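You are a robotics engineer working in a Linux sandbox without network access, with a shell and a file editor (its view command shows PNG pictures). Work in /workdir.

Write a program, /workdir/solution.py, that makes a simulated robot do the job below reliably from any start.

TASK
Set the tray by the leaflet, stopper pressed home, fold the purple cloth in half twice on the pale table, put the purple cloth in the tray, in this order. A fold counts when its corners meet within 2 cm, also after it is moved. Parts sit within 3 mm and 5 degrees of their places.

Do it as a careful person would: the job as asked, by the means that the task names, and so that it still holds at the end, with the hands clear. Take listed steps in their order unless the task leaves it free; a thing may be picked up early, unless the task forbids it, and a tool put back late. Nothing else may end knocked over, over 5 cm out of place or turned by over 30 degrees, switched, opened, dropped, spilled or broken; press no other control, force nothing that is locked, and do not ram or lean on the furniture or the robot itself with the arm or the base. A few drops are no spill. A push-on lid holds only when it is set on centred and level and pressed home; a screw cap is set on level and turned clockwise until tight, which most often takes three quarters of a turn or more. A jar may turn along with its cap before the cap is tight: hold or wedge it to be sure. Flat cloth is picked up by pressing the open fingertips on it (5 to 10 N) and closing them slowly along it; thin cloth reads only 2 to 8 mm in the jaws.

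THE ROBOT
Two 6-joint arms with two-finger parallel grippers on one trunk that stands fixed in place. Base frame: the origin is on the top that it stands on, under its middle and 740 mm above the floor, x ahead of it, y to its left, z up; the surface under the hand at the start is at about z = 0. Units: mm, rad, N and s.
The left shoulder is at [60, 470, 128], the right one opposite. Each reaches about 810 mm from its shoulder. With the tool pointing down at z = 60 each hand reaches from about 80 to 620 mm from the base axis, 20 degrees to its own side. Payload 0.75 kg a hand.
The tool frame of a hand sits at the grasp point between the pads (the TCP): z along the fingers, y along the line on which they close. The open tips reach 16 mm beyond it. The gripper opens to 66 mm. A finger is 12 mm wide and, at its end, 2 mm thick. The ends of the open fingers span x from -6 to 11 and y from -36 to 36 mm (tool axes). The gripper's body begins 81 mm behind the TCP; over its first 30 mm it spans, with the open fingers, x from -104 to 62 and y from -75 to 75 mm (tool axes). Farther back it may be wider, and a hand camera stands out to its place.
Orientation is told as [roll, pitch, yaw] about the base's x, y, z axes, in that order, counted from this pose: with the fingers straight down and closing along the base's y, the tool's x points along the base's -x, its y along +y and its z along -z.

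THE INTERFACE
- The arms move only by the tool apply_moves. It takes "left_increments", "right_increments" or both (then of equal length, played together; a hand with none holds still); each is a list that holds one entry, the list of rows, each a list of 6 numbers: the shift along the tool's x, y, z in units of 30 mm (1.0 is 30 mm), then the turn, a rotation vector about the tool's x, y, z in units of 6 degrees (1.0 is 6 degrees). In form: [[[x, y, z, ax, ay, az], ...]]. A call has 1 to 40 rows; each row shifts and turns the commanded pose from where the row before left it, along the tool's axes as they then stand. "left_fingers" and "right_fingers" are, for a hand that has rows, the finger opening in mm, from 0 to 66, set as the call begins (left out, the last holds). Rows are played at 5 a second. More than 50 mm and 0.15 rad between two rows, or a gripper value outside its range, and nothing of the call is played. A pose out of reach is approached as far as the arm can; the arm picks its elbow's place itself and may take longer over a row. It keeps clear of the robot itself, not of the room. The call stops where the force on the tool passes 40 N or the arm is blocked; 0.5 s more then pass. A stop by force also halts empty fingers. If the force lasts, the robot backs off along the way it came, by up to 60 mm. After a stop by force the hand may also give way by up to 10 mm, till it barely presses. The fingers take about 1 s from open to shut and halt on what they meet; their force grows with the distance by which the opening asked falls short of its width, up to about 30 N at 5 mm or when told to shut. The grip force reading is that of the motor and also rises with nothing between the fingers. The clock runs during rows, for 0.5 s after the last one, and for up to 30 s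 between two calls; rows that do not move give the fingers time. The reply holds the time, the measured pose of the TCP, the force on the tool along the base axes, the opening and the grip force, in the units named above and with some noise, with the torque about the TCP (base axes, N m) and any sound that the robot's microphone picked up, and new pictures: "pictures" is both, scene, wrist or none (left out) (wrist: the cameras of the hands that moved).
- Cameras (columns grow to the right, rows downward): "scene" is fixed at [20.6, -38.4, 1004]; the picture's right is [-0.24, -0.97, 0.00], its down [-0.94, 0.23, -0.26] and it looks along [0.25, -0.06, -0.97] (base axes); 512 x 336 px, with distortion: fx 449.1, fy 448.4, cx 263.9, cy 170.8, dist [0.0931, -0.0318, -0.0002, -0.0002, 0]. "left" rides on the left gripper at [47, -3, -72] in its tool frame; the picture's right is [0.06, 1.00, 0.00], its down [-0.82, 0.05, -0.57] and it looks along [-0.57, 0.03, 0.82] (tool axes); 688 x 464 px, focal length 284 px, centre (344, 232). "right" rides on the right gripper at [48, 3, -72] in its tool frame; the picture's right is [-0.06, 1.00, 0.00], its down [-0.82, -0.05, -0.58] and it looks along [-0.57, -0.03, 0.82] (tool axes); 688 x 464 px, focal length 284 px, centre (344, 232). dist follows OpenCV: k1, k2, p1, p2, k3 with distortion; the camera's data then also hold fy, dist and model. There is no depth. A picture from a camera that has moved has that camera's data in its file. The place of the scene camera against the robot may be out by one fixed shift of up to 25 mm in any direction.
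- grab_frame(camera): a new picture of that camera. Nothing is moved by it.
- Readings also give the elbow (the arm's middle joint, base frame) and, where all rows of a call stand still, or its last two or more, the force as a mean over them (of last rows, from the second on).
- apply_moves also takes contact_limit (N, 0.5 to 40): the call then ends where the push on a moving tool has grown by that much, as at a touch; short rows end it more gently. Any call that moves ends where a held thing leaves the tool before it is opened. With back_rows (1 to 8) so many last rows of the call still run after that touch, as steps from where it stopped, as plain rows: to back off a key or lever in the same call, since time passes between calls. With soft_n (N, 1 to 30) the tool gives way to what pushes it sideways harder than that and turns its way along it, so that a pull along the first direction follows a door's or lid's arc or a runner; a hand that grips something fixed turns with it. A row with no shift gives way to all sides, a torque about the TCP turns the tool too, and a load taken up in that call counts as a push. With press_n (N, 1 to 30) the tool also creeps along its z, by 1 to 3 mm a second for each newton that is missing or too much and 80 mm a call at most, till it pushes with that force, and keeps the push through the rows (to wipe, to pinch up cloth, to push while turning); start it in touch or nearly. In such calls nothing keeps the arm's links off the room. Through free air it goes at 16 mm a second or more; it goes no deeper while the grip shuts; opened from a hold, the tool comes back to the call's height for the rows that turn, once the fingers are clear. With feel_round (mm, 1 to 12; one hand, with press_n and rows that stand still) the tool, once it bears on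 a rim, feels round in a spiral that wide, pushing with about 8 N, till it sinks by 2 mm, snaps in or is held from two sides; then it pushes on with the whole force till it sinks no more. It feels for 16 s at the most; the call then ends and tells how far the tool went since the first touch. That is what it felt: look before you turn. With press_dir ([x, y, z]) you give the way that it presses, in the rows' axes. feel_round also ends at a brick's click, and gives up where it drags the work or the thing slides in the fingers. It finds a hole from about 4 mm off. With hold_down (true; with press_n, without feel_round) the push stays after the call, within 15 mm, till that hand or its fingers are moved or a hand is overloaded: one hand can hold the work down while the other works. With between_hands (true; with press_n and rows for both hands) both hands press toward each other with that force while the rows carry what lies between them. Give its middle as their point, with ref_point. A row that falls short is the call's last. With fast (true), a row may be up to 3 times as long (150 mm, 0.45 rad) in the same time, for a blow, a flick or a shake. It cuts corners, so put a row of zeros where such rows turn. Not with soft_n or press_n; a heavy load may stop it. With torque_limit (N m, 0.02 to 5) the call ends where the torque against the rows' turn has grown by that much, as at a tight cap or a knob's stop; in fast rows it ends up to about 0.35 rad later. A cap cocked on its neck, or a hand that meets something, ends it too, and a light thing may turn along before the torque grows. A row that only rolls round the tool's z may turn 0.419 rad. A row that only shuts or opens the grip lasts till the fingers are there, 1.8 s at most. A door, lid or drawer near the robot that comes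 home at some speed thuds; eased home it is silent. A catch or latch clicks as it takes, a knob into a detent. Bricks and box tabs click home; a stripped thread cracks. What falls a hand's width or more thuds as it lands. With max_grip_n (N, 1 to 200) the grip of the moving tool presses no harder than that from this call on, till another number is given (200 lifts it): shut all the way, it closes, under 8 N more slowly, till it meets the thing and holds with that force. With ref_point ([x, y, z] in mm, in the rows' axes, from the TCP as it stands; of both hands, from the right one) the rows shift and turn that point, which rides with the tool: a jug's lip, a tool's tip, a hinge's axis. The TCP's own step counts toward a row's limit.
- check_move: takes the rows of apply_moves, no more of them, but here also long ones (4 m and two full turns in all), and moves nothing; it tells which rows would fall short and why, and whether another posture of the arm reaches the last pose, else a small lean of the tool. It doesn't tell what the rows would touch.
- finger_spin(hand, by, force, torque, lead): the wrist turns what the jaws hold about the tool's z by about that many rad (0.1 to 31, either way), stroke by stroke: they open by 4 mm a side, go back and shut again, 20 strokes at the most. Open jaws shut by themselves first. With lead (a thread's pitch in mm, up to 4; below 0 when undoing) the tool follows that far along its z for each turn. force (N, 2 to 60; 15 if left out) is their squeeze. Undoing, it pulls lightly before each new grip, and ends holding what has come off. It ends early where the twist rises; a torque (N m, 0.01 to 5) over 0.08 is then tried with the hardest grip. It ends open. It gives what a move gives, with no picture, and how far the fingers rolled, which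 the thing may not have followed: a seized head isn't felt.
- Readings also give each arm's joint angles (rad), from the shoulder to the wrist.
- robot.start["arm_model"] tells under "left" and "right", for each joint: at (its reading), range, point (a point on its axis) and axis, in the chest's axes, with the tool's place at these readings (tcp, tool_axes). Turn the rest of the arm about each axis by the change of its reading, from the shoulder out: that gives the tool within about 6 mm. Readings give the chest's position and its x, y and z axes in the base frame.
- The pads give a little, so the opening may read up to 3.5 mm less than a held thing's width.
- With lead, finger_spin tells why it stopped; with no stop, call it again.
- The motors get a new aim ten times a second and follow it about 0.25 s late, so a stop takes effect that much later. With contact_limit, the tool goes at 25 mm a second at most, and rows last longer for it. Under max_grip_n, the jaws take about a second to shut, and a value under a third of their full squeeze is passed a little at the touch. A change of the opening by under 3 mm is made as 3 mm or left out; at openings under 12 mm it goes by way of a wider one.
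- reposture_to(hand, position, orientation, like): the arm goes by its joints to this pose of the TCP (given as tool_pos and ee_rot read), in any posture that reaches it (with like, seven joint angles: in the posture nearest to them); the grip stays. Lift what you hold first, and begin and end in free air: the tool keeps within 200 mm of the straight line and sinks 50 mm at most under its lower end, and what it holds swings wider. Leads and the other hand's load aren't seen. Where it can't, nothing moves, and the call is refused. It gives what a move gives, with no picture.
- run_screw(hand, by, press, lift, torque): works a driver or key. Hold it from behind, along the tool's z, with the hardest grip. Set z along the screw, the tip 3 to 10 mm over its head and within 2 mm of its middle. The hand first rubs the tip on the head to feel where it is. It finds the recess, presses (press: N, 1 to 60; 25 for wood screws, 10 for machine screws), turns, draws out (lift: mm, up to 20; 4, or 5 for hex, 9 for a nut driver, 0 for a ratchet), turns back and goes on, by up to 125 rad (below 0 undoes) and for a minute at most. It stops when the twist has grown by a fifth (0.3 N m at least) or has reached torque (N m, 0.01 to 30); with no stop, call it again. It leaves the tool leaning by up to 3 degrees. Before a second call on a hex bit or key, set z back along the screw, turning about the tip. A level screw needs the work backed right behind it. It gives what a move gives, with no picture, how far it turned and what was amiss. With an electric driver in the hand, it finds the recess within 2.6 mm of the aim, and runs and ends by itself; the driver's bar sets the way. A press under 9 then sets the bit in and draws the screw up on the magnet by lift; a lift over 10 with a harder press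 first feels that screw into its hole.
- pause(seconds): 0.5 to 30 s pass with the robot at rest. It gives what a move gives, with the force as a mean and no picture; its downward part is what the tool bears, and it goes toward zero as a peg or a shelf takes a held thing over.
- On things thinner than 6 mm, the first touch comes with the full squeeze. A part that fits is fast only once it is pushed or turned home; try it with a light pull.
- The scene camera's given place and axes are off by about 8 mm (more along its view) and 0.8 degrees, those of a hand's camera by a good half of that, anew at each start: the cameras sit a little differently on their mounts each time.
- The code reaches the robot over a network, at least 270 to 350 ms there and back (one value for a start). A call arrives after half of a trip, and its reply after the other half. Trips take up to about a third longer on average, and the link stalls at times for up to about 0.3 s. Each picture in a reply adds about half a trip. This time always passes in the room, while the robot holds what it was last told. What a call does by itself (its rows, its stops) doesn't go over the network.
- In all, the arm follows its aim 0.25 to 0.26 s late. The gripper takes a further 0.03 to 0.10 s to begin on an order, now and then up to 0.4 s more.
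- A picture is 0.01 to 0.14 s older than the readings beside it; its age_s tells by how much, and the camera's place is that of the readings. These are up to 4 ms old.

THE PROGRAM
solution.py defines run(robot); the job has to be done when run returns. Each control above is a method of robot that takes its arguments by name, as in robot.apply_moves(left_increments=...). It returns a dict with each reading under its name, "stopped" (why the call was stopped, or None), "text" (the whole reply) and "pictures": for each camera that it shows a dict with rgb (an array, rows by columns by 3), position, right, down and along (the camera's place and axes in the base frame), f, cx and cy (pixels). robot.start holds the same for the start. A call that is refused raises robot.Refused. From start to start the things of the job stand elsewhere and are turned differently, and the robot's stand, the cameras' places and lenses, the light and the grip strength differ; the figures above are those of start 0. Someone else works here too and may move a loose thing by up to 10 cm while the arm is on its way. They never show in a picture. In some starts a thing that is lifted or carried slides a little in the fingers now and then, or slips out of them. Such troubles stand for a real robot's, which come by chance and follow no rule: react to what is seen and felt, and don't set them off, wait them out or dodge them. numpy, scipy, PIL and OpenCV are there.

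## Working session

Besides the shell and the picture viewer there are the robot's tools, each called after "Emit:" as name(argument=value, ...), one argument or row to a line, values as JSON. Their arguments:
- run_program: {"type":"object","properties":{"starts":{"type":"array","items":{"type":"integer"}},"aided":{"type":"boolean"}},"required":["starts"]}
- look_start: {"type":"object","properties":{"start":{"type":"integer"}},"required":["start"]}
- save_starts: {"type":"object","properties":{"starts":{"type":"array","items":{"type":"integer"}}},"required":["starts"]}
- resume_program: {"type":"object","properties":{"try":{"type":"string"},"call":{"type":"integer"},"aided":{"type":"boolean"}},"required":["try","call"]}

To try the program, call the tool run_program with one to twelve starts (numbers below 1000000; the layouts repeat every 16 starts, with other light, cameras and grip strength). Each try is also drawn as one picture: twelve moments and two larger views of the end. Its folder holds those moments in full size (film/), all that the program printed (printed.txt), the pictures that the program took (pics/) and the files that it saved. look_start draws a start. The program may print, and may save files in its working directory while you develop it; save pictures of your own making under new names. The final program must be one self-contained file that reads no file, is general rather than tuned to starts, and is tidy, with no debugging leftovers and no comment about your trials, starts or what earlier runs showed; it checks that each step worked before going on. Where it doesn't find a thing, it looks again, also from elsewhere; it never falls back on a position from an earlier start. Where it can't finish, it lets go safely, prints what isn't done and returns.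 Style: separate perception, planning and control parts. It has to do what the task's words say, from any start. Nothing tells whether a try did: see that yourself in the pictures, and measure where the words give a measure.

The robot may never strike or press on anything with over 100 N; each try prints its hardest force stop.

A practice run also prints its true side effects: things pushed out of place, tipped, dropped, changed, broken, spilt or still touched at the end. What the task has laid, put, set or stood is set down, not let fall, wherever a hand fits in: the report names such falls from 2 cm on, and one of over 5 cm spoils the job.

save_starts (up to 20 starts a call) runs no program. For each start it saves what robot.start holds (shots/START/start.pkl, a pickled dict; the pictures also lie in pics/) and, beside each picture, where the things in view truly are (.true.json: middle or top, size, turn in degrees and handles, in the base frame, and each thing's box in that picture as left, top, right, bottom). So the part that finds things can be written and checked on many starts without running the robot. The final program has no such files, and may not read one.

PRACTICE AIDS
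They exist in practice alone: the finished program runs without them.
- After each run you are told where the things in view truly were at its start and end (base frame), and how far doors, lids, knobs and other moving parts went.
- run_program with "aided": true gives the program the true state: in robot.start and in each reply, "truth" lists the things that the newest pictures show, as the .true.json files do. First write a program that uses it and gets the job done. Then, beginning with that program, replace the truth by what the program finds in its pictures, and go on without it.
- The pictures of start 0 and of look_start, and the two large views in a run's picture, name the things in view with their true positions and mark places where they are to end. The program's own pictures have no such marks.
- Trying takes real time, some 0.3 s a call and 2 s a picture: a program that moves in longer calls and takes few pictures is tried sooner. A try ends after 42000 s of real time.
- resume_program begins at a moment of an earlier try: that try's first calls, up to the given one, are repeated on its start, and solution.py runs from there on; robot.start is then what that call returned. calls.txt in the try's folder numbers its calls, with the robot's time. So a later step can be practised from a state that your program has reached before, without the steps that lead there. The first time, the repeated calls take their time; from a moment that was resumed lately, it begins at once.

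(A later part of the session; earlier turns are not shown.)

```bash
cd /workdir && ls src dev && wc -l src/*
```

```text
dev:
ba0.py
ba1.py
c1.py
c2.py
col.py
collect.py
common.py
dc1.py
dry.py
dryc.py
e1.py
e10.py
e11.py
e12.py
e12b.py
e13.py
e13b.py
e14.py
e15.py
e2.py
e3.py
e4.py
e5.py
e6.py
e7.py
e8.py
e9.py
k0.py
lib.py
r1.py
t1.py
t10.py
t11.py
t12.py
t13.py
t14.py
t2.py
t3.py
t4.py
t5.py
t6.py
t7.py
t8.py
t9.py
wrap.py

src:
10_geometry.py
20_calibration.py
25_parts_seeing.py
30_cloth_seeing.py
40_planning.py
45_cloth_planning.py
60_control.py
65_crew.py
70_tray_work.py
75_cloth_work.py
85_dev.py
86_common.py
   176 src/10_geometry.py
   288 src/20_calibration.py
   344 src/25_parts_seeing.py
   139 src/30_cloth_seeing.py
   239 src/40_planning.py
    53 src/45_cloth_planning.py
   212 src/60_control.py
   129 src/65_crew.py
   266 src/70_tray_work.py
   230 src/75_cloth_work.py
    69 src/85_dev.py
    14 src/86_common.py
  2159 total
```

```bash
cd /workdir && cat src/45_cloth_planning.py src/75_cloth_work.py
```

```text
# =============================================================================
# Planning: the cloth
# =============================================================================

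CLOTH = 290.0       # the cloth's side


def work_centre(room):
    """The middle of the free stretch of table on which the cloth is spread."""
    border = Slab((CLOTH, CLOTH, 0), np.zeros(2), 0.0)
    border = np.array([border.point(u, v) for u, v in lattice(*[np.linspace(-0.5, 0.5, 7) * CLOTH] * 2)])
    centres = lattice([min(275.0, room.leaflet.foot - 195)], np.arange(-140.0, 80.0, 5.0))
    points = at_level(centres[:, None] + border, 5)
    gaps = np.minimum(room.tray.distance(points), room.board.distance(points) + 10).min(1)
    return centres[np.argmax(np.minimum(gaps, 45) - 0.1 * np.abs(centres[:, 1]))]


def leaning(arm, point, yaw, least=0.0):
    """The tool pose with the tips at a point that leans no more than the arm's reach asks for."""
    for lean in np.arange(least, 1.5, 0.05):
        pose = tips_at(point, hand_axes(yaw, lean, arm.bearing(point)))
        if arm.margin(pose) > 0.12:
            return pose
    for lean in np.arange(0.1, 0.7, 0.05):
        pose = tips_at(point, hand_axes(yaw, -lean, arm.bearing(point)))
        if arm.margin(pose) > 0.08:
            return pose
    raise Setback(f"the {arm.name} hand cannot reach {np.round(point)}")


def pinch_pose(room, arm, xy, line, prefer=None):
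    """The pose for a pinch at xy with the tool's x along a line, of the two ways round the better.

    Returns it with its yaw.
    """
    prefer = arm.bearing(xy) if prefer is None else prefer
    nearest = prefer + wrap(line - prefer, np.pi)
    for yaw in (nearest, nearest - np.pi * np.sign(nearest - arm.bearing(xy))):
        for lean in np.arange(0.0, 0.9, 0.05):
            pose = tips_at(at(xy, 0), hand_axes(yaw, lean, yaw + np.pi * (np.cos(yaw - arm.bearing(xy)) < 0)))
            if (min(arm.margin(pose), arm.margin(pose.shifted(70 * UP))) > 0.1
                    and room.clearance(pose.apply(HAND_BODY)).min() > 10):
                return pose, yaw
    raise Setback(f"the {arm.name} hand cannot pinch at {np.round(xy)}")


def laying_path(start, end, length, height):
    """Points for laying down what hangs `length` below the tips: it lands at `start` and trails."""
    shares = np.linspace(0, 1, 7)
    return [at(start, length + 20)] + [at(start + share * (end - start),
                                          length - 12 + share * (height - length + 12)) for share in shares]


# =============================================================================
# Control: the cloth
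# =============================================================================

@dataclass
class Hold:
    """A hand's pinch on the cloth."""
    yaw: float          # of the hand when it pinched
    body: float         # heading from the pinch into the cloth at that time
    span: float         # the opening from which it closed

    def yaw_for(self, body):
        """The hand's yaw at which the cloth leaves the pinch toward a heading."""
        return self.yaw + wrap(body - self.body)


class ClothWork:
    """Spreads the cloth, folds it twice and lays it in the tray."""

    def __init__(self, crew):
        self.crew, self.rig, self.arms, self.room = crew, crew.rig, crew.arms, crew.room
        self.holds = {}

    @property
    def centre(self):
        return work_centre(self.room)

    # ---- looking -------------------------------------------------------------

    def overview(self, tag="top"):
        """The cloth from above, from four places over the work area."""
        views, (x, y) = [], self.centre
        self.rise(HANDS)
        for ahead in (-70, 60):
            self.rig.move({hand: Pose(np.array([x + ahead, y + 150 * side, 245]),
                                      hand_axes(-side * np.pi / 2, 0.08)) for hand, side in SIDE.items()},
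                          fingers=dict.fromkeys(HANDS, FULL_OPEN), rest=2, pictures="wrist")
            views += [self.rig.picture(hand) for hand in HANDS]
        top = TopView(views)
        [keep(v, tag) for v in views]; show_top(top, "T" + tag); say("overview", tag, top.cloth.sum() / CLOTH ** 2, cl())  #D
        return top

    def close_view(self, hand, xy, yaw, height=120):
        """The cloth round a place, from one hand."""
        pose = leaning(self.arms[hand], at(xy - 25 * along(yaw), height), yaw)
        self.rig.move({hand: route(self.room, self.arms[hand], pose, hand_points(FULL_OPEN))},
                      fingers={hand: FULL_OPEN}, rest=2, pictures="wrist")
        return TopView([keep(self.rig.picture(hand), "close")])

    # ---- handling ------------------------------------------------------------

    def rise(self, hands, level=110):
        low = {hand: raised(self.arms[hand], self.arms[hand].pose, level) for hand in hands
               if self.arms[hand].pose.p[2] < level - 10}
        if low:
            self.rig.move(low)

    def touch_down(self, poses, span, lag=2.0):
        """Presses open finger tips on the cloth. Returns the poses that are then commanded."""
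        def lifted(heights):
            return {hand: pose.shifted(heights[hand] * UP) for hand, pose in poses.items()}

        self.rig.move({hand: route(self.room, self.arms[hand], pose, hand_points(span))
                       for hand, pose in lifted(dict.fromkeys(poses, 60)).items()},
                      fingers=dict.fromkeys(poses, span))
        self.rig.move(lifted(dict.fromkeys(poses, 25)))
        self.rig.settle(lifted(dict.fromkeys(poses, 25)), 1.0, 2)
        depths = dict.fromkeys(poses, -1.5)
        for _ in range(3):
            self.rig.move(lifted(depths), step=10, touching=True)
            heights = {hand: self.arms[hand].tips[2] for hand in poses}
            if all(heights[hand] - depths[hand] > lag for hand in poses):
                break
            depths = {hand: min(depths[hand], heights[hand] - lag - 1.2) for hand in poses}
        return lifted(depths)

    def pinch(self, poses, span):
        """Pinches the cloth up with one hand or both. Returns the hands that hold it."""
        self.touch_down(poses, span)
        t0 = DEV["clock"]; down = [(self.arms[h].tips - poses[h].apply(TIPS), self.arms[h].force[2]) for h in poses]  #D
        self.rig.fingers(dict.fromkeys(poses, 0), rows=2)
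        first = [self.arms[h].opening for h in poses]  #D
        self.rig.move({hand: pose.shifted(10 * UP) for hand, pose in poses.items()}, step=8, rest=4,
                      fingers=dict.fromkeys(poses, 0))
        say("pinch", list(poses), span, down, DEV["clock"] - t0, first, [self.arms[h].opening for h in poses])  #D
        return [hand for hand in poses if self.arms[hand].opening > 0.8]

    def take(self, hand, xy, body, aim, prefer=None):
        """Pinches the cloth near xy; `aim` gives the exact place from a close view and the span."""
        arm = self.arms[hand]
        for span in (40, 44, 50, 56):
            yaw = pinch_pose(self.room, arm, xy, body, prefer)[1]
            top = self.close_view(hand, xy, yaw)
            xy = aim(top, span)
            show_top(top, "aim", [xy], box=(max(0, int(xy[0]) - 90), max(0, int(xy[0]) - 90) + 180, int(xy[1]) - 90, int(xy[1]) + 90))  #D
            pose, yaw = pinch_pose(self.room, arm, xy, body, yaw)
            if self.pinch({hand: pose}, span):
                self.holds[hand] = Hold(yaw, body, span)
                return
        raise Setback("the cloth cannot be pinched up")

    def take_tip(self, hand, tip, body, prefer=None):
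        """Pinches a corner across the line that halves it."""
        self.take(hand, tip + 25 * along(body), body,
                  lambda top, span: top.pinch_spot(top.tip(-along(body), tip), body, span), prefer)

    def carry(self, paths, bodies, step=20, rest=1):
        """Moves the pinches through points; the cloth is to leave them toward the given headings."""
        poses = {}
        for hand, points in paths.items():
            yaw = self.holds[hand].yaw_for(bodies[hand])
            poses[hand] = [leaning(self.arms[hand], point, yaw) for point in points]
        stop = self.rig.move(poses, step=step, rest=rest)
        if stop or any(self.arms[hand].opening < 0.8 for hand in paths):
            raise Setback("the cloth has slipped out of the fingers")

    def release(self, hands, press=True):
        """Lets go. With the tips on the table, opening them smooths the pinch out again."""
        if press:
            self.rig.move({hand: tips_at(at(self.arms[hand].tips, 0.0), self.arms[hand].pose.R)
                           for hand in hands}, step=8, touching=True)
        self.rig.fingers({hand: self.holds.pop(hand).span for hand in hands}, rows=2)
        self.rig.move({hand: backed_off(self.arms[hand].pose, 70) for hand in hands}, step=20)

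    # ---- spreading -----------------------------------------------------------

    def stretch_out(self, hand):
        """Lifts the cloth by one pinch and lays it out in a line toward that hand's side."""
        side, (x, y), tips = SIDE[hand], self.centre, self.arms[hand].tips
        body = {hand: -side * np.pi / 2}
        start, end = np.array([x - 30, y - side * 110]), np.array([x - 30, y + side * 300])
        self.carry({hand: [at(tips, 120), at((x - 30, y), 420)]}, body, 30, 4)
        self.carry({hand: laying_path(start, end, 385, 50)}, body, 25)
        return end - side * np.array([0, 380])

    def find_diagonal(self, top):
        """Hand over hand, until one hand holds a corner and the opposite one lies free."""
        hand = "left" if top.middle[1] > self.centre[1] - 40 else "right"
        tip = top.tip((0, SIDE[hand]))
        body = top.inward(tip, 60)
        for _ in range(5):
            self.crew.park(OTHER[hand])
            self.take_tip(hand, tip, body)
            if OTHER[hand] in self.holds:
                self.release([OTHER[hand]], False)
            guess, grip = self.stretch_out(hand), self.arms[hand].tips
            top = self.close_view(OTHER[hand], guess + (0, SIDE[hand] * 90), SIDE[hand] * np.pi / 2, 200)
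            tip = top.tip((0, -SIDE[hand]))
            body, length = top.inward(tip, 60), dist(tip, grip[:2]) + 0.5 * grip[2]
            show_top(top, "Tline", [tip]); say("line", hand, length, cl())  #D
            if length > 355:
                return hand, tip, top
            self.release([hand], False)
            hand = OTHER[hand]
        raise Setback("no corner of the cloth can be found")

    def find_side(self, hand, tip, top):
        """From a corner in one hand and its opposite on the table, gets the next corner in the other."""
        other, side, (x, y) = OTHER[hand], SIDE[hand], self.centre
        diagonal = unit(self.arms[hand].tips[:2] - tip)
        offsets = top.outline - tip
        ring = offsets[np.abs(np.linalg.norm(offsets, axis=1) - 90) < 1.5]
        hem = max(ring, key=lambda offset: angle_between(offset, diagonal))
        body = heading(hem) + np.pi / 2 * np.sign(wrap(heading(diagonal) - heading(hem)))
        self.take(other, tip + hem, body, lambda top, span: top.pinch_spot(tip + hem, body, span, 7), 0.0)
        half = dist(self.arms[hand].tips, self.arms[other].tips) / 2
        bodies = {hand: -side * 1.9, other: body}
        self.lay_with_both(half, 235, 100, x + 125, 30, bodies)
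        self.release([other], False)
        top = self.close_view(other, np.array([x - 70, y]), side * 0.6, 200)
        tip = top.tip((-1, 0))
        show_top(top, "Tpair", [tip]); say("pair", cl())  #D
        self.take_tip(other, tip, top.inward(tip, 60))

    def lay_with_both(self, half, length, start, end, height, bodies):
        """Lifts the cloth between both hands and lays it along x, from `start` to `end`."""
        x, y = self.centre
        paths = {hand: [at((x, y + side * half), length + 35)] for hand, side in SIDE.items()}
        gap = dist(self.arms["left"].tips, self.arms["right"].tips)
        if gap < 2 * half - 10:
            middle = (self.arms["left"].tips + self.arms["right"].tips) / 2
            for hand in HANDS:
                paths[hand].insert(0, at(self.arms[hand].tips, 100))
        self.carry(paths, bodies, 25, 4)
        say("hung", cl())  #D
        self.carry({hand: laying_path(np.array([start, y + side * half]), np.array([end, y + side * half]),
                                      length, height) for hand, side in SIDE.items()}, bodies)

    def lay_flat(self, way, half=122):
        """Lays the cloth down by two neighbouring corners, moving ahead (way = 1) or back (-1)."""
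        x = self.centre[0]
        start = max(x - 200, 75) if way > 0 else min(x + 210, self.room.leaflet.foot - 20)
        bodies = {hand: -side * (np.pi / 2 + way * np.pi / 4) for hand, side in SIDE.items()}
        self.lay_with_both(half, 272, start, x + way * 127, 8, bodies)
        self.release(HANDS)

    def lay_again(self, top, way):
        """Takes the two corners on one side of the cloth and lays it down again by them."""
        for hand, side in SIDE.items():
            tip = top.tip((way, side))
            self.take_tip(hand, tip, -side * (np.pi / 2 + way * np.pi / 4))
        self.lay_flat(way, min(dist(self.arms["left"].tips, self.arms["right"].tips) / 2 + 8, 126))

    def move_off(self, part):
        """Lifts the heap off a part, or just away if the part is unknown, and lowers it elsewhere."""
        room, heap = self.room, self.room.cloth
        if not len(heap.base):
            raise Setback("the cloth cannot be seen")
        near = heap.base.mean(0) if part is None else part.centre[:2]
        spots = heap.base[(heap.distance(at_level(heap.base, 28)) < 2)
                          & (room.clearance(at_level(heap.base, 30)) > 28)]
        xy = min(spots if len(spots) else heap.base, key=lambda spot: dist(spot, near))
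        hand = "left" if xy[1] > -10 else "right"
        self.crew.park(OTHER[hand])
        line = heading(near - xy)
        for span in (40, 50):
            pose, yaw = pinch_pose(room, self.arms[hand], xy, line)
            if self.pinch({hand: pose}, span):
                break
        else:
            raise Setback("the cloth cannot be pinched up")
        self.holds[hand] = Hold(yaw, line, span)
        places, gaps = room.free_spots((250, 400), (-140, 80), cloth=False)
        gaps = np.minimum(gaps, np.linalg.norm(places - near, axis=1) - 30)
        place = places[np.argmax(np.minimum(gaps, 130) + 0.15 * places[:, 0])]
        self.carry({hand: [at(xy, 160), at(xy, 340), at(place, 370)]}, {hand: line}, 20, 3)
        self.carry({hand: [at(place, 200), at(place, 55)]}, {hand: line})
        self.release([hand], False)
```

```bash
cd /workdir && cat src/30_cloth_seeing.py src/40_planning.py
```

```text
# =============================================================================
# Perception: the cloth
# =============================================================================

def grown(mask, radius):
    return ndimage.distance_transform_edt(~mask) <= radius if mask.any() else mask


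def largest_patch(mask):
    labels, count = ndimage.label(mask)
    if not count:
        return mask
    return ndimage.binary_fill_holes(labels == np.argmax(np.bincount(labels.ravel())[1:]) + 1)


def cloth_pixels(view):
    """Masks of the purple cloth with its white stripes, and of bare wood."""
    red, blue, light = view.tints
    clear = view.clear
    purple = ndimage.binary_opening((blue > 0.24) & (red > -0.12) & (light > 45) & clear,
                                    iterations=2)
    cloth = grown(purple, 12) & (blue > 0.0) & (red > -0.15) & clear
    cloth = ndimage.binary_propagation(purple, mask=ndimage.binary_opening(cloth))
    return cloth, clear & ~cloth & (blue < -0.04) & (red > 0.04) & (light > 50)


def shirt_pixels(view):
    red, blue, light = view.tints
    yellow = ndimage.binary_opening((blue < -0.45) & (red < -0.55 * blue) & (light > 30), iterations=3)
    return grown(yellow, 8)


class Heap:
    """The space that a heap of cloth may take up: a mound over the footprint that the views show."""

    STEP = 8.0

    def __init__(self, views, masks, area, height, smoothing):
        xs, ys = np.arange(*area[:2], self.STEP), np.arange(*area[2:], self.STEP)
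        spots = lattice(xs, ys)
        base = (vote(views, masks, at_level(spots, 3.0)) > 0.65).reshape(len(xs), len(ys))
        base = largest_patch(~grown(~grown(largest_patch(base), smoothing), smoothing))
        tops = np.minimum(10 + 1.3 * self.STEP * ndimage.distance_transform_edt(base), height) * base
        self.base = spots[base.ravel()]
        self.tree = cKDTree(np.concatenate([at_level(spots[tops.ravel() > z], z)
                                            for z in np.arange(3.0, height, self.STEP)]))

    def distance(self, points):
        return np.minimum(self.tree.query(points, distance_upper_bound=150)[0], 150) - self.STEP / 2


class TopView:
    """The cloth's outline on the table at one pixel per mm, carved from several views."""

    CORNER, SIZE = np.array([0.0, -520.0]), (600, 940)

    def __init__(self, views, level=1.5):
        grid = np.stack([*np.meshgrid(*map(np.arange, self.SIZE), indexing="ij")], -1) + self.CORNER
        grid = np.concatenate([grid, np.full(self.SIZE + (1,), level)], -1)
        cloth, bare = np.zeros(self.SIZE, np.float32), np.zeros(self.SIZE, np.float32)
        self.rgb, sharpest = np.zeros(self.SIZE + (3,), np.uint8), np.zeros(self.SIZE)
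        for view in views:
            pixels = view.project(grid).astype(np.float32)
            masks = np.dstack([*cloth_pixels(view), view.clear]).astype(np.float32)
            masks = cv2.remap(masks, pixels, None, cv2.INTER_LINEAR)
            weight = (view.camera.p[2] / np.sum((grid - view.camera.p) ** 2, -1) * 300) ** 2
            cloth += weight * masks[..., 0]
            bare += weight * masks[..., 1]
            better = weight * (masks[..., 2] > 0.99) > sharpest
            self.rgb[better] = cv2.remap(view.rgb, pixels, None, cv2.INTER_LINEAR)[better]
            sharpest[better] = weight[better]
        self.bare = bare > 0.6 * cloth + 1e-3
        self.cloth = largest_patch(ndimage.binary_opening((cloth > 0.01) & ~self.bare))
        self.depth = ndimage.distance_transform_edt(self.cloth)
        contours = cv2.findContours(self.cloth.astype(np.uint8), cv2.RETR_EXTERNAL,
                                    cv2.CHAIN_APPROX_NONE)[0]
        if not contours:
            raise Setback("the cloth cannot be seen")
        self.outline = max(contours, key=len)[:, 0, ::-1] + self.CORNER

    def sample(self, image, points):
        return ndimage.map_coordinates(image, (np.asarray(points, float) - self.CORNER).T, order=1)

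    @property
    def middle(self):
        return np.argwhere(self.cloth).mean(0) + self.CORNER

    def tip(self, direction, near=None, radius=45):
        """The outline's farthest point in a direction, if need be of those near a place."""
        points = self.outline
        if near is not None:
            points = points[np.linalg.norm(points - near, axis=1) < radius]
        if not len(points):
            raise Setback("the cloth is not where it should be")
        reach = points @ unit(direction)
        return points[reach > reach.max() - 1.0].mean(0)

    def inward(self, point, radius=40):
        """The heading from a point of the outline into the cloth."""
        spots = np.argwhere(self.cloth) + self.CORNER - point
        return heading(spots[np.linalg.norm(spots, axis=1) < radius].mean(0))

    def edge(self, start, direction):
        """The last point of the cloth on a line from `start`."""
        line = start + np.arange(0, 260, 0.5)[:, None] * unit(direction)
        inside = np.flatnonzero(self.sample(self.depth, line) > 0.5)
        if not len(inside):
            raise Setback("the cloth is not where it should be")
        return line[inside[-1]]

    def pinch_spot(self, target, yaw, span, margin=5.0):
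        """The place nearest to `target` where both open finger tips bear on cloth."""
        offsets = lattice(np.arange(-70, 71), np.arange(-70, 71))
        spots = target + offsets[np.argsort(np.linalg.norm(offsets, axis=1))]
        for aside in (-1, 0, 1):
            foot = aside * (span / 2 + 1) * along(yaw + np.pi / 2)
            spots = spots[self.sample(self.depth, spots + foot) >= margin]
        if not len(spots):
            raise Setback("there is no place to pinch the cloth")
        return spots[0]

    def rectangle(self, size):
        """The rectangle of a given size that runs along the most of the outline."""
        points = self.outline[::3]

        def score(rows, width):
            local = np.einsum("nmi,nji->nmj", points - rows[:, None, :2],
                              along(rows[:, 2:] + np.array([0, np.pi / 2])))
            beyond = (np.abs(local) - np.array(size) / 2).max(-1)
            return (np.exp(-(beyond / width) ** 2) - 2 * ramp(beyond, width, 4 * width)).mean(1)

        shifts = np.arange(-40, 41, 10)
        rows = lattice(*(c + shifts for c in self.middle), np.radians(np.arange(-45, 45, 5)))
        best = rows[np.argmax(score(rows, 8))]
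        for width in (6, 3):
            best, support = climb(lambda rows: score(rows, width), best, [3, 3, 0.02], 4)
        return Slab((*size, 0), best[:2], best[2], support)


# =============================================================================
# Planning: free space, routes, grasps and placements
# =============================================================================

SIDE = {"left": 1, "right": -1}
OTHER = {"left": "right", "right": "left"}


def box_points(xs, ys, zs, step=25.0):
    return lattice(*[np.linspace(a, b, int(np.ceil((b - a) / step)) + 1) for a, b in (xs, ys, zs)])


HAND_BODY = np.concatenate([box_points((-30, 30), (-75, 75), (-108, -81), 30),
                            box_points((-104, -30), (-23, 23), (-160, -100), 30),
                            box_points((35, 64), (-22, 22), (-110, -68), 30),
                            box_points((-35, 35), (-35, 35), (-230, -120), 70)])
FINGER = np.array([(x, y, z) for z, xs, thick in ((16, (-3, 9), 2), (6, (-4, 12), 8),
                                                  (-6, (-7, 15), 14), (-19, (-13, 16), 21),
                                                  (-32, (-19, 18), 29), (-55, (-30, 30), 29))
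                   for x in xs for y in (0, thick)], float)


def finger_points(opening):
    finger = FINGER + (0, opening / 2, 0)
    return np.concatenate([finger, finger * (1, -1, 1)])


def hand_points(opening):
    return np.concatenate([finger_points(opening), HAND_BODY])


def tips_at(point, axes):
    """The tool pose that puts the finger tips at a point."""
    return Pose(np.asarray(point, float) - axes @ TIPS, axes)


def backed_off(pose, by):
    return pose.shifted(-by * pose.R[:, 2])


@dataclass
class Room:
    """What is known to be on the table."""
    leaflet: Leaflet
    tray: Slab = None
    board: Slab = None
    shirt: Heap = None
    cloth: Heap = None
    parts: dict = field(default_factory=dict)

    def clearance(self, points, but=()):
        """The distance of points from everything that a hand must not push, except the table."""
        pole = np.hypot(points[..., 0], points[..., 1]) - np.where(points[..., 2] < 110, 48, 28)
        things = [self.leaflet, self.tray, self.board, self.shirt]
        things += [part for shape, part in self.parts.items() if shape not in but]
        return np.min([pole] + [thing.distance(points) for thing in things if thing], axis=0)

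    def free_spots(self, xs, ys, but=(), cloth=True):
        """Places on the table with their distance from the nearest thing."""
        spots = lattice(np.arange(*xs, 20.0), np.arange(*ys, 20.0))
        room = self.clearance(at_level(spots, 8), but)
        if cloth and self.cloth:
            room = np.minimum(room, self.cloth.distance(at_level(spots, 8)))
        return spots, room


def pose_merit(room, arm, pose, opening, but, approach=60):
    """Rates a hand's pose and the straight way into it: 0 is ideal, None is not possible."""
    margin = min(arm.margin(pose), arm.margin(backed_off(pose, approach)))
    if margin < 0.09:
        return None
    fingers, body = pose.apply(finger_points(opening)), pose.apply(HAND_BODY)
    gap = min(room.clearance(fingers, but).min() + 4, fingers[:, 2].min() + 6,
              room.clearance(body, but).min() - 4, body[:, 2].min() - 4)
    if gap < 7:
        return None
    lean, twist = angle_between(pose.R[:, 2], -UP), abs(wrap(pose.yaw - arm.bearing(pose.p)))
    return min(gap - 22, 0) / 15 + 3 * min(margin - 0.25, 0) - lean - lean ** 2 / 2 - 0.08 * twist


@dataclass
class Grasp:
    pose: Pose
    width: float
    merit: float
    in_cloth: bool

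    @property
    def opening(self):
        return min(self.width + 20, FULL_OPEN)


# Where each part may be held: height on its axis, reach of the tips beyond that, and a penalty.
HOLDS = {FLASK: [(33, 8, 0.0), (66, 5, 1.0)], STOPPER: [(16.5, 3.5, 0.0)],
         BOWL: [(37, 10, 0.0), (34, 2, 1.0)]}


def grasps(room, arm, part):
    """The ways in which an arm can take a part across its axis, the best first."""
    if abs(part.axis[2]) > 0.7:
        closings = unit(np.cross(at_level(along(np.radians(np.arange(0, 360, 15))), 0), part.axis))
        leans, upright = (0, -0.2, 0.2, -0.4, 0.4, 0.6), part.axis * np.sign(part.axis[2])
    else:
        closings = unit(np.cross(UP, part.axis)) * [[1], [-1]]
        leans, upright = np.arange(-0.9, 0.91, 0.15), UP
    found = []
    for (height, depth, penalty), y, lean in itertools.product(HOLDS[part.shape], closings, leans):
        z = turn(lean * y) @ -upright
        pose = tips_at(part.point(height) + depth * z, np.c_[np.cross(y, z), y, z])
        grasp = Grasp(pose, 2 * float(part.shape.radius_at(height)), 0.0, False)
        merit = pose_merit(room, arm, pose, grasp.opening, [part.shape])
        if merit is not None:
            gap = room.cloth.distance(pose.apply(finger_points(grasp.opening))).min()
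            nearness = ramp(gap, 15, 0) * (1 + max(65 - pose.p[2], 0) / 12)
            grasp.merit, grasp.in_cloth = merit - penalty - nearness, gap < 4
            found.append(grasp)
    return sorted(found, key=lambda grasp: -grasp.merit)


def holding_pose(held, target, axes):
    """The tool pose nearest to `axes` that brings a held part (in tool axes) to a target."""
    axes = swing(axes @ held.axis, target.axis) @ axes
    return Pose(target.foot - axes @ held.foot, axes)


def placement(room, arm, held, target, opening):
    """The best tool pose for setting a held part down at a target, and its merit."""
    best, best_merit, but = None, -np.inf, [held.shape, SEATS[held.shape]]
    first = holding_pose(held, target, TOOL_DOWN).R
    for spin in np.radians(np.arange(0, 360, 15)):
        pose = holding_pose(held, target, turn(spin * target.axis) @ first)
        merit = pose_merit(room, arm, pose, opening, but) if abs(pose.R[2, 1]) < 0.3 else None
        if merit is not None and merit > best_merit and arm.margin(pose.shifted(90 * UP)) > 0.06:
            best, best_merit = pose, merit
    return best, best_merit


def relay_spots(room, arms, shape):
    """A few free places on the table that both arms reach, the best first."""
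    spots, gaps = room.free_spots((130, 460), (-140, 101), [shape])
    far = np.max([np.linalg.norm(spots - arm.chain.shoulder[:2], axis=1) for arm in arms.values()], 0)
    chosen = []
    for k in np.argsort(0.7 * np.maximum(far - 520, 0) - np.minimum(gaps, 105)):
        if gaps[k] > shape.radius + 15 and all(dist(spots[k], other) > 55 for other in chosen):
            chosen.append(spots[k])
    return chosen[:3]


@dataclass
class Move:
    hand: str
    grasp: Grasp
    target: Part
    merit: float


def best_move(room, arms, part, targets, hands=HANDS, steepest=np.pi):
    """The best way to take a part and set it down at one of the targets, or None."""
    choices = [(hand, grasp) for hand in hands for grasp in grasps(room, arms[hand], part)
               if angle_between(grasp.pose.R[:, 2], -part.axis) < steepest]
    choices.sort(key=lambda choice: -choice[1].merit)
    best = None
    for (hand, grasp), target in itertools.product(choices[:110], targets):
        if best and grasp.merit < best.merit + 0.3:
            break
        pose, merit = placement(room, arms[hand], part.moved(grasp.pose.inverse()), target,
                                grasp.opening)
        if pose and (not best or grasp.merit + merit > best.merit + 0.15):
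            best = Move(hand, grasp, target, grasp.merit + merit)
    return best


def plan_move(room, arms, part, home):
    """The next move that brings a part nearer to its home, or None.

    Only the right arm reaches the tray. A part that it cannot take from above is first stood up
    between the arms; failing that, it is laid there in a way that lets it be stood up.
    """
    spots = relay_spots(room, arms, part.shape)
    standing = [Part.resting(part.shape, spot, 0) for spot in spots]
    direct = best_move(room, arms, part, [home], ["right"], 0.45)
    relay = best_move(room, arms, part, standing)
    if direct and (not relay or direct.grasp.merit > relay.grasp.merit - 1.0):
        return direct
    if relay:
        return relay
    lying = [Part.resting(part.shape, spot, 0, at(along(angle), 0))
             for spot in spots[:2] for angle in np.radians([-130, -90, -50, 50, 90, 130])]
    sequels = [best_move(room, arms, target, standing[:1]) for target in lying]
    order = sorted((-sequel.merit, k) for k, sequel in enumerate(sequels) if sequel)
    return next(filter(None, (best_move(room, arms, part, [lying[k]]) for _, k in order)), None)


def between(arm, a, b, share):
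    """A pose on the straight line from a to b, and the angle between the two.

    The hand turns the way round that its wrist allows.
    """
    roll = 0.0
    qa, qb = arm.joints_for(a), arm.joints_for(b)
    if qa is not None and qb is not None:
        roll = (qb - qa)[5] * arm.chain.signs[5] - (qb - qa)[0] * arm.chain.signs[0]
    tilt = turn_vector(b.R @ turn(-roll * UP) @ a.R.T)
    pose = Pose(a.p + share * (b.p - a.p), turn(share * tilt) @ a.R @ turn(share * roll * UP))
    return pose, abs(roll) + np.linalg.norm(tilt)


def raised(arm, pose, level):
    """The pose lifted to a level, and drawn toward the shoulder if the arm is too short for that."""
    inward = -at(along(arm.bearing(pose.p)), 0)
    lifted = [pose.shifted(max(level - pose.p[2], 0) * UP + pull * inward) for pull in range(0, 120, 15)]
    return next((pose for pose in lifted if arm.margin(pose) > 0.05), pose)


def sweep(arm, a, b):
    """Poses from a to b that lie on a straight line in the joint angles."""
    qa, qb = arm.joints_for(a) + arm.offsets, arm.joints_for(b) + arm.offsets
    count = int(max(dist(a.p, b.p) / 32, np.abs(qb - qa).sum() / 0.2, between(arm, a, b, 1)[1] / 0.11))
    return [arm.chain.forward(q) for q in np.linspace(qa, qb, count + 2)[1:]]


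def route(room, arm, goal, points, but=()):
    """A path up, across and down to a goal: the lowest that keeps points of the tool clear."""
    if arm.margin(goal) < 0.02:
        raise Setback(f"the {arm.name} hand cannot reach {np.round(goal.p)}")
    start, best, best_gap = arm.pose, None, -np.inf
    for level in (0, 60, 90, 120, 150, 180, 210):
        above = raised(arm, start, level)
        across = [above] + sweep(arm, above, raised(arm, goal, level))
        swept = np.array([pose.apply(points) for pose in across])
        soft = room.cloth.distance(swept) if room.cloth else swept[..., 2] - 45
        gap = min(room.clearance(swept, but).min(), swept[..., 2].min(), soft.min())
        if gap > best_gap + 1:
            best, best_gap = across, gap
        if gap > 15:
            break
    return best[dist(best[0].p, start.p) < 1:] + [goal] * (dist(best[-1].p, goal.p) > 1)
```

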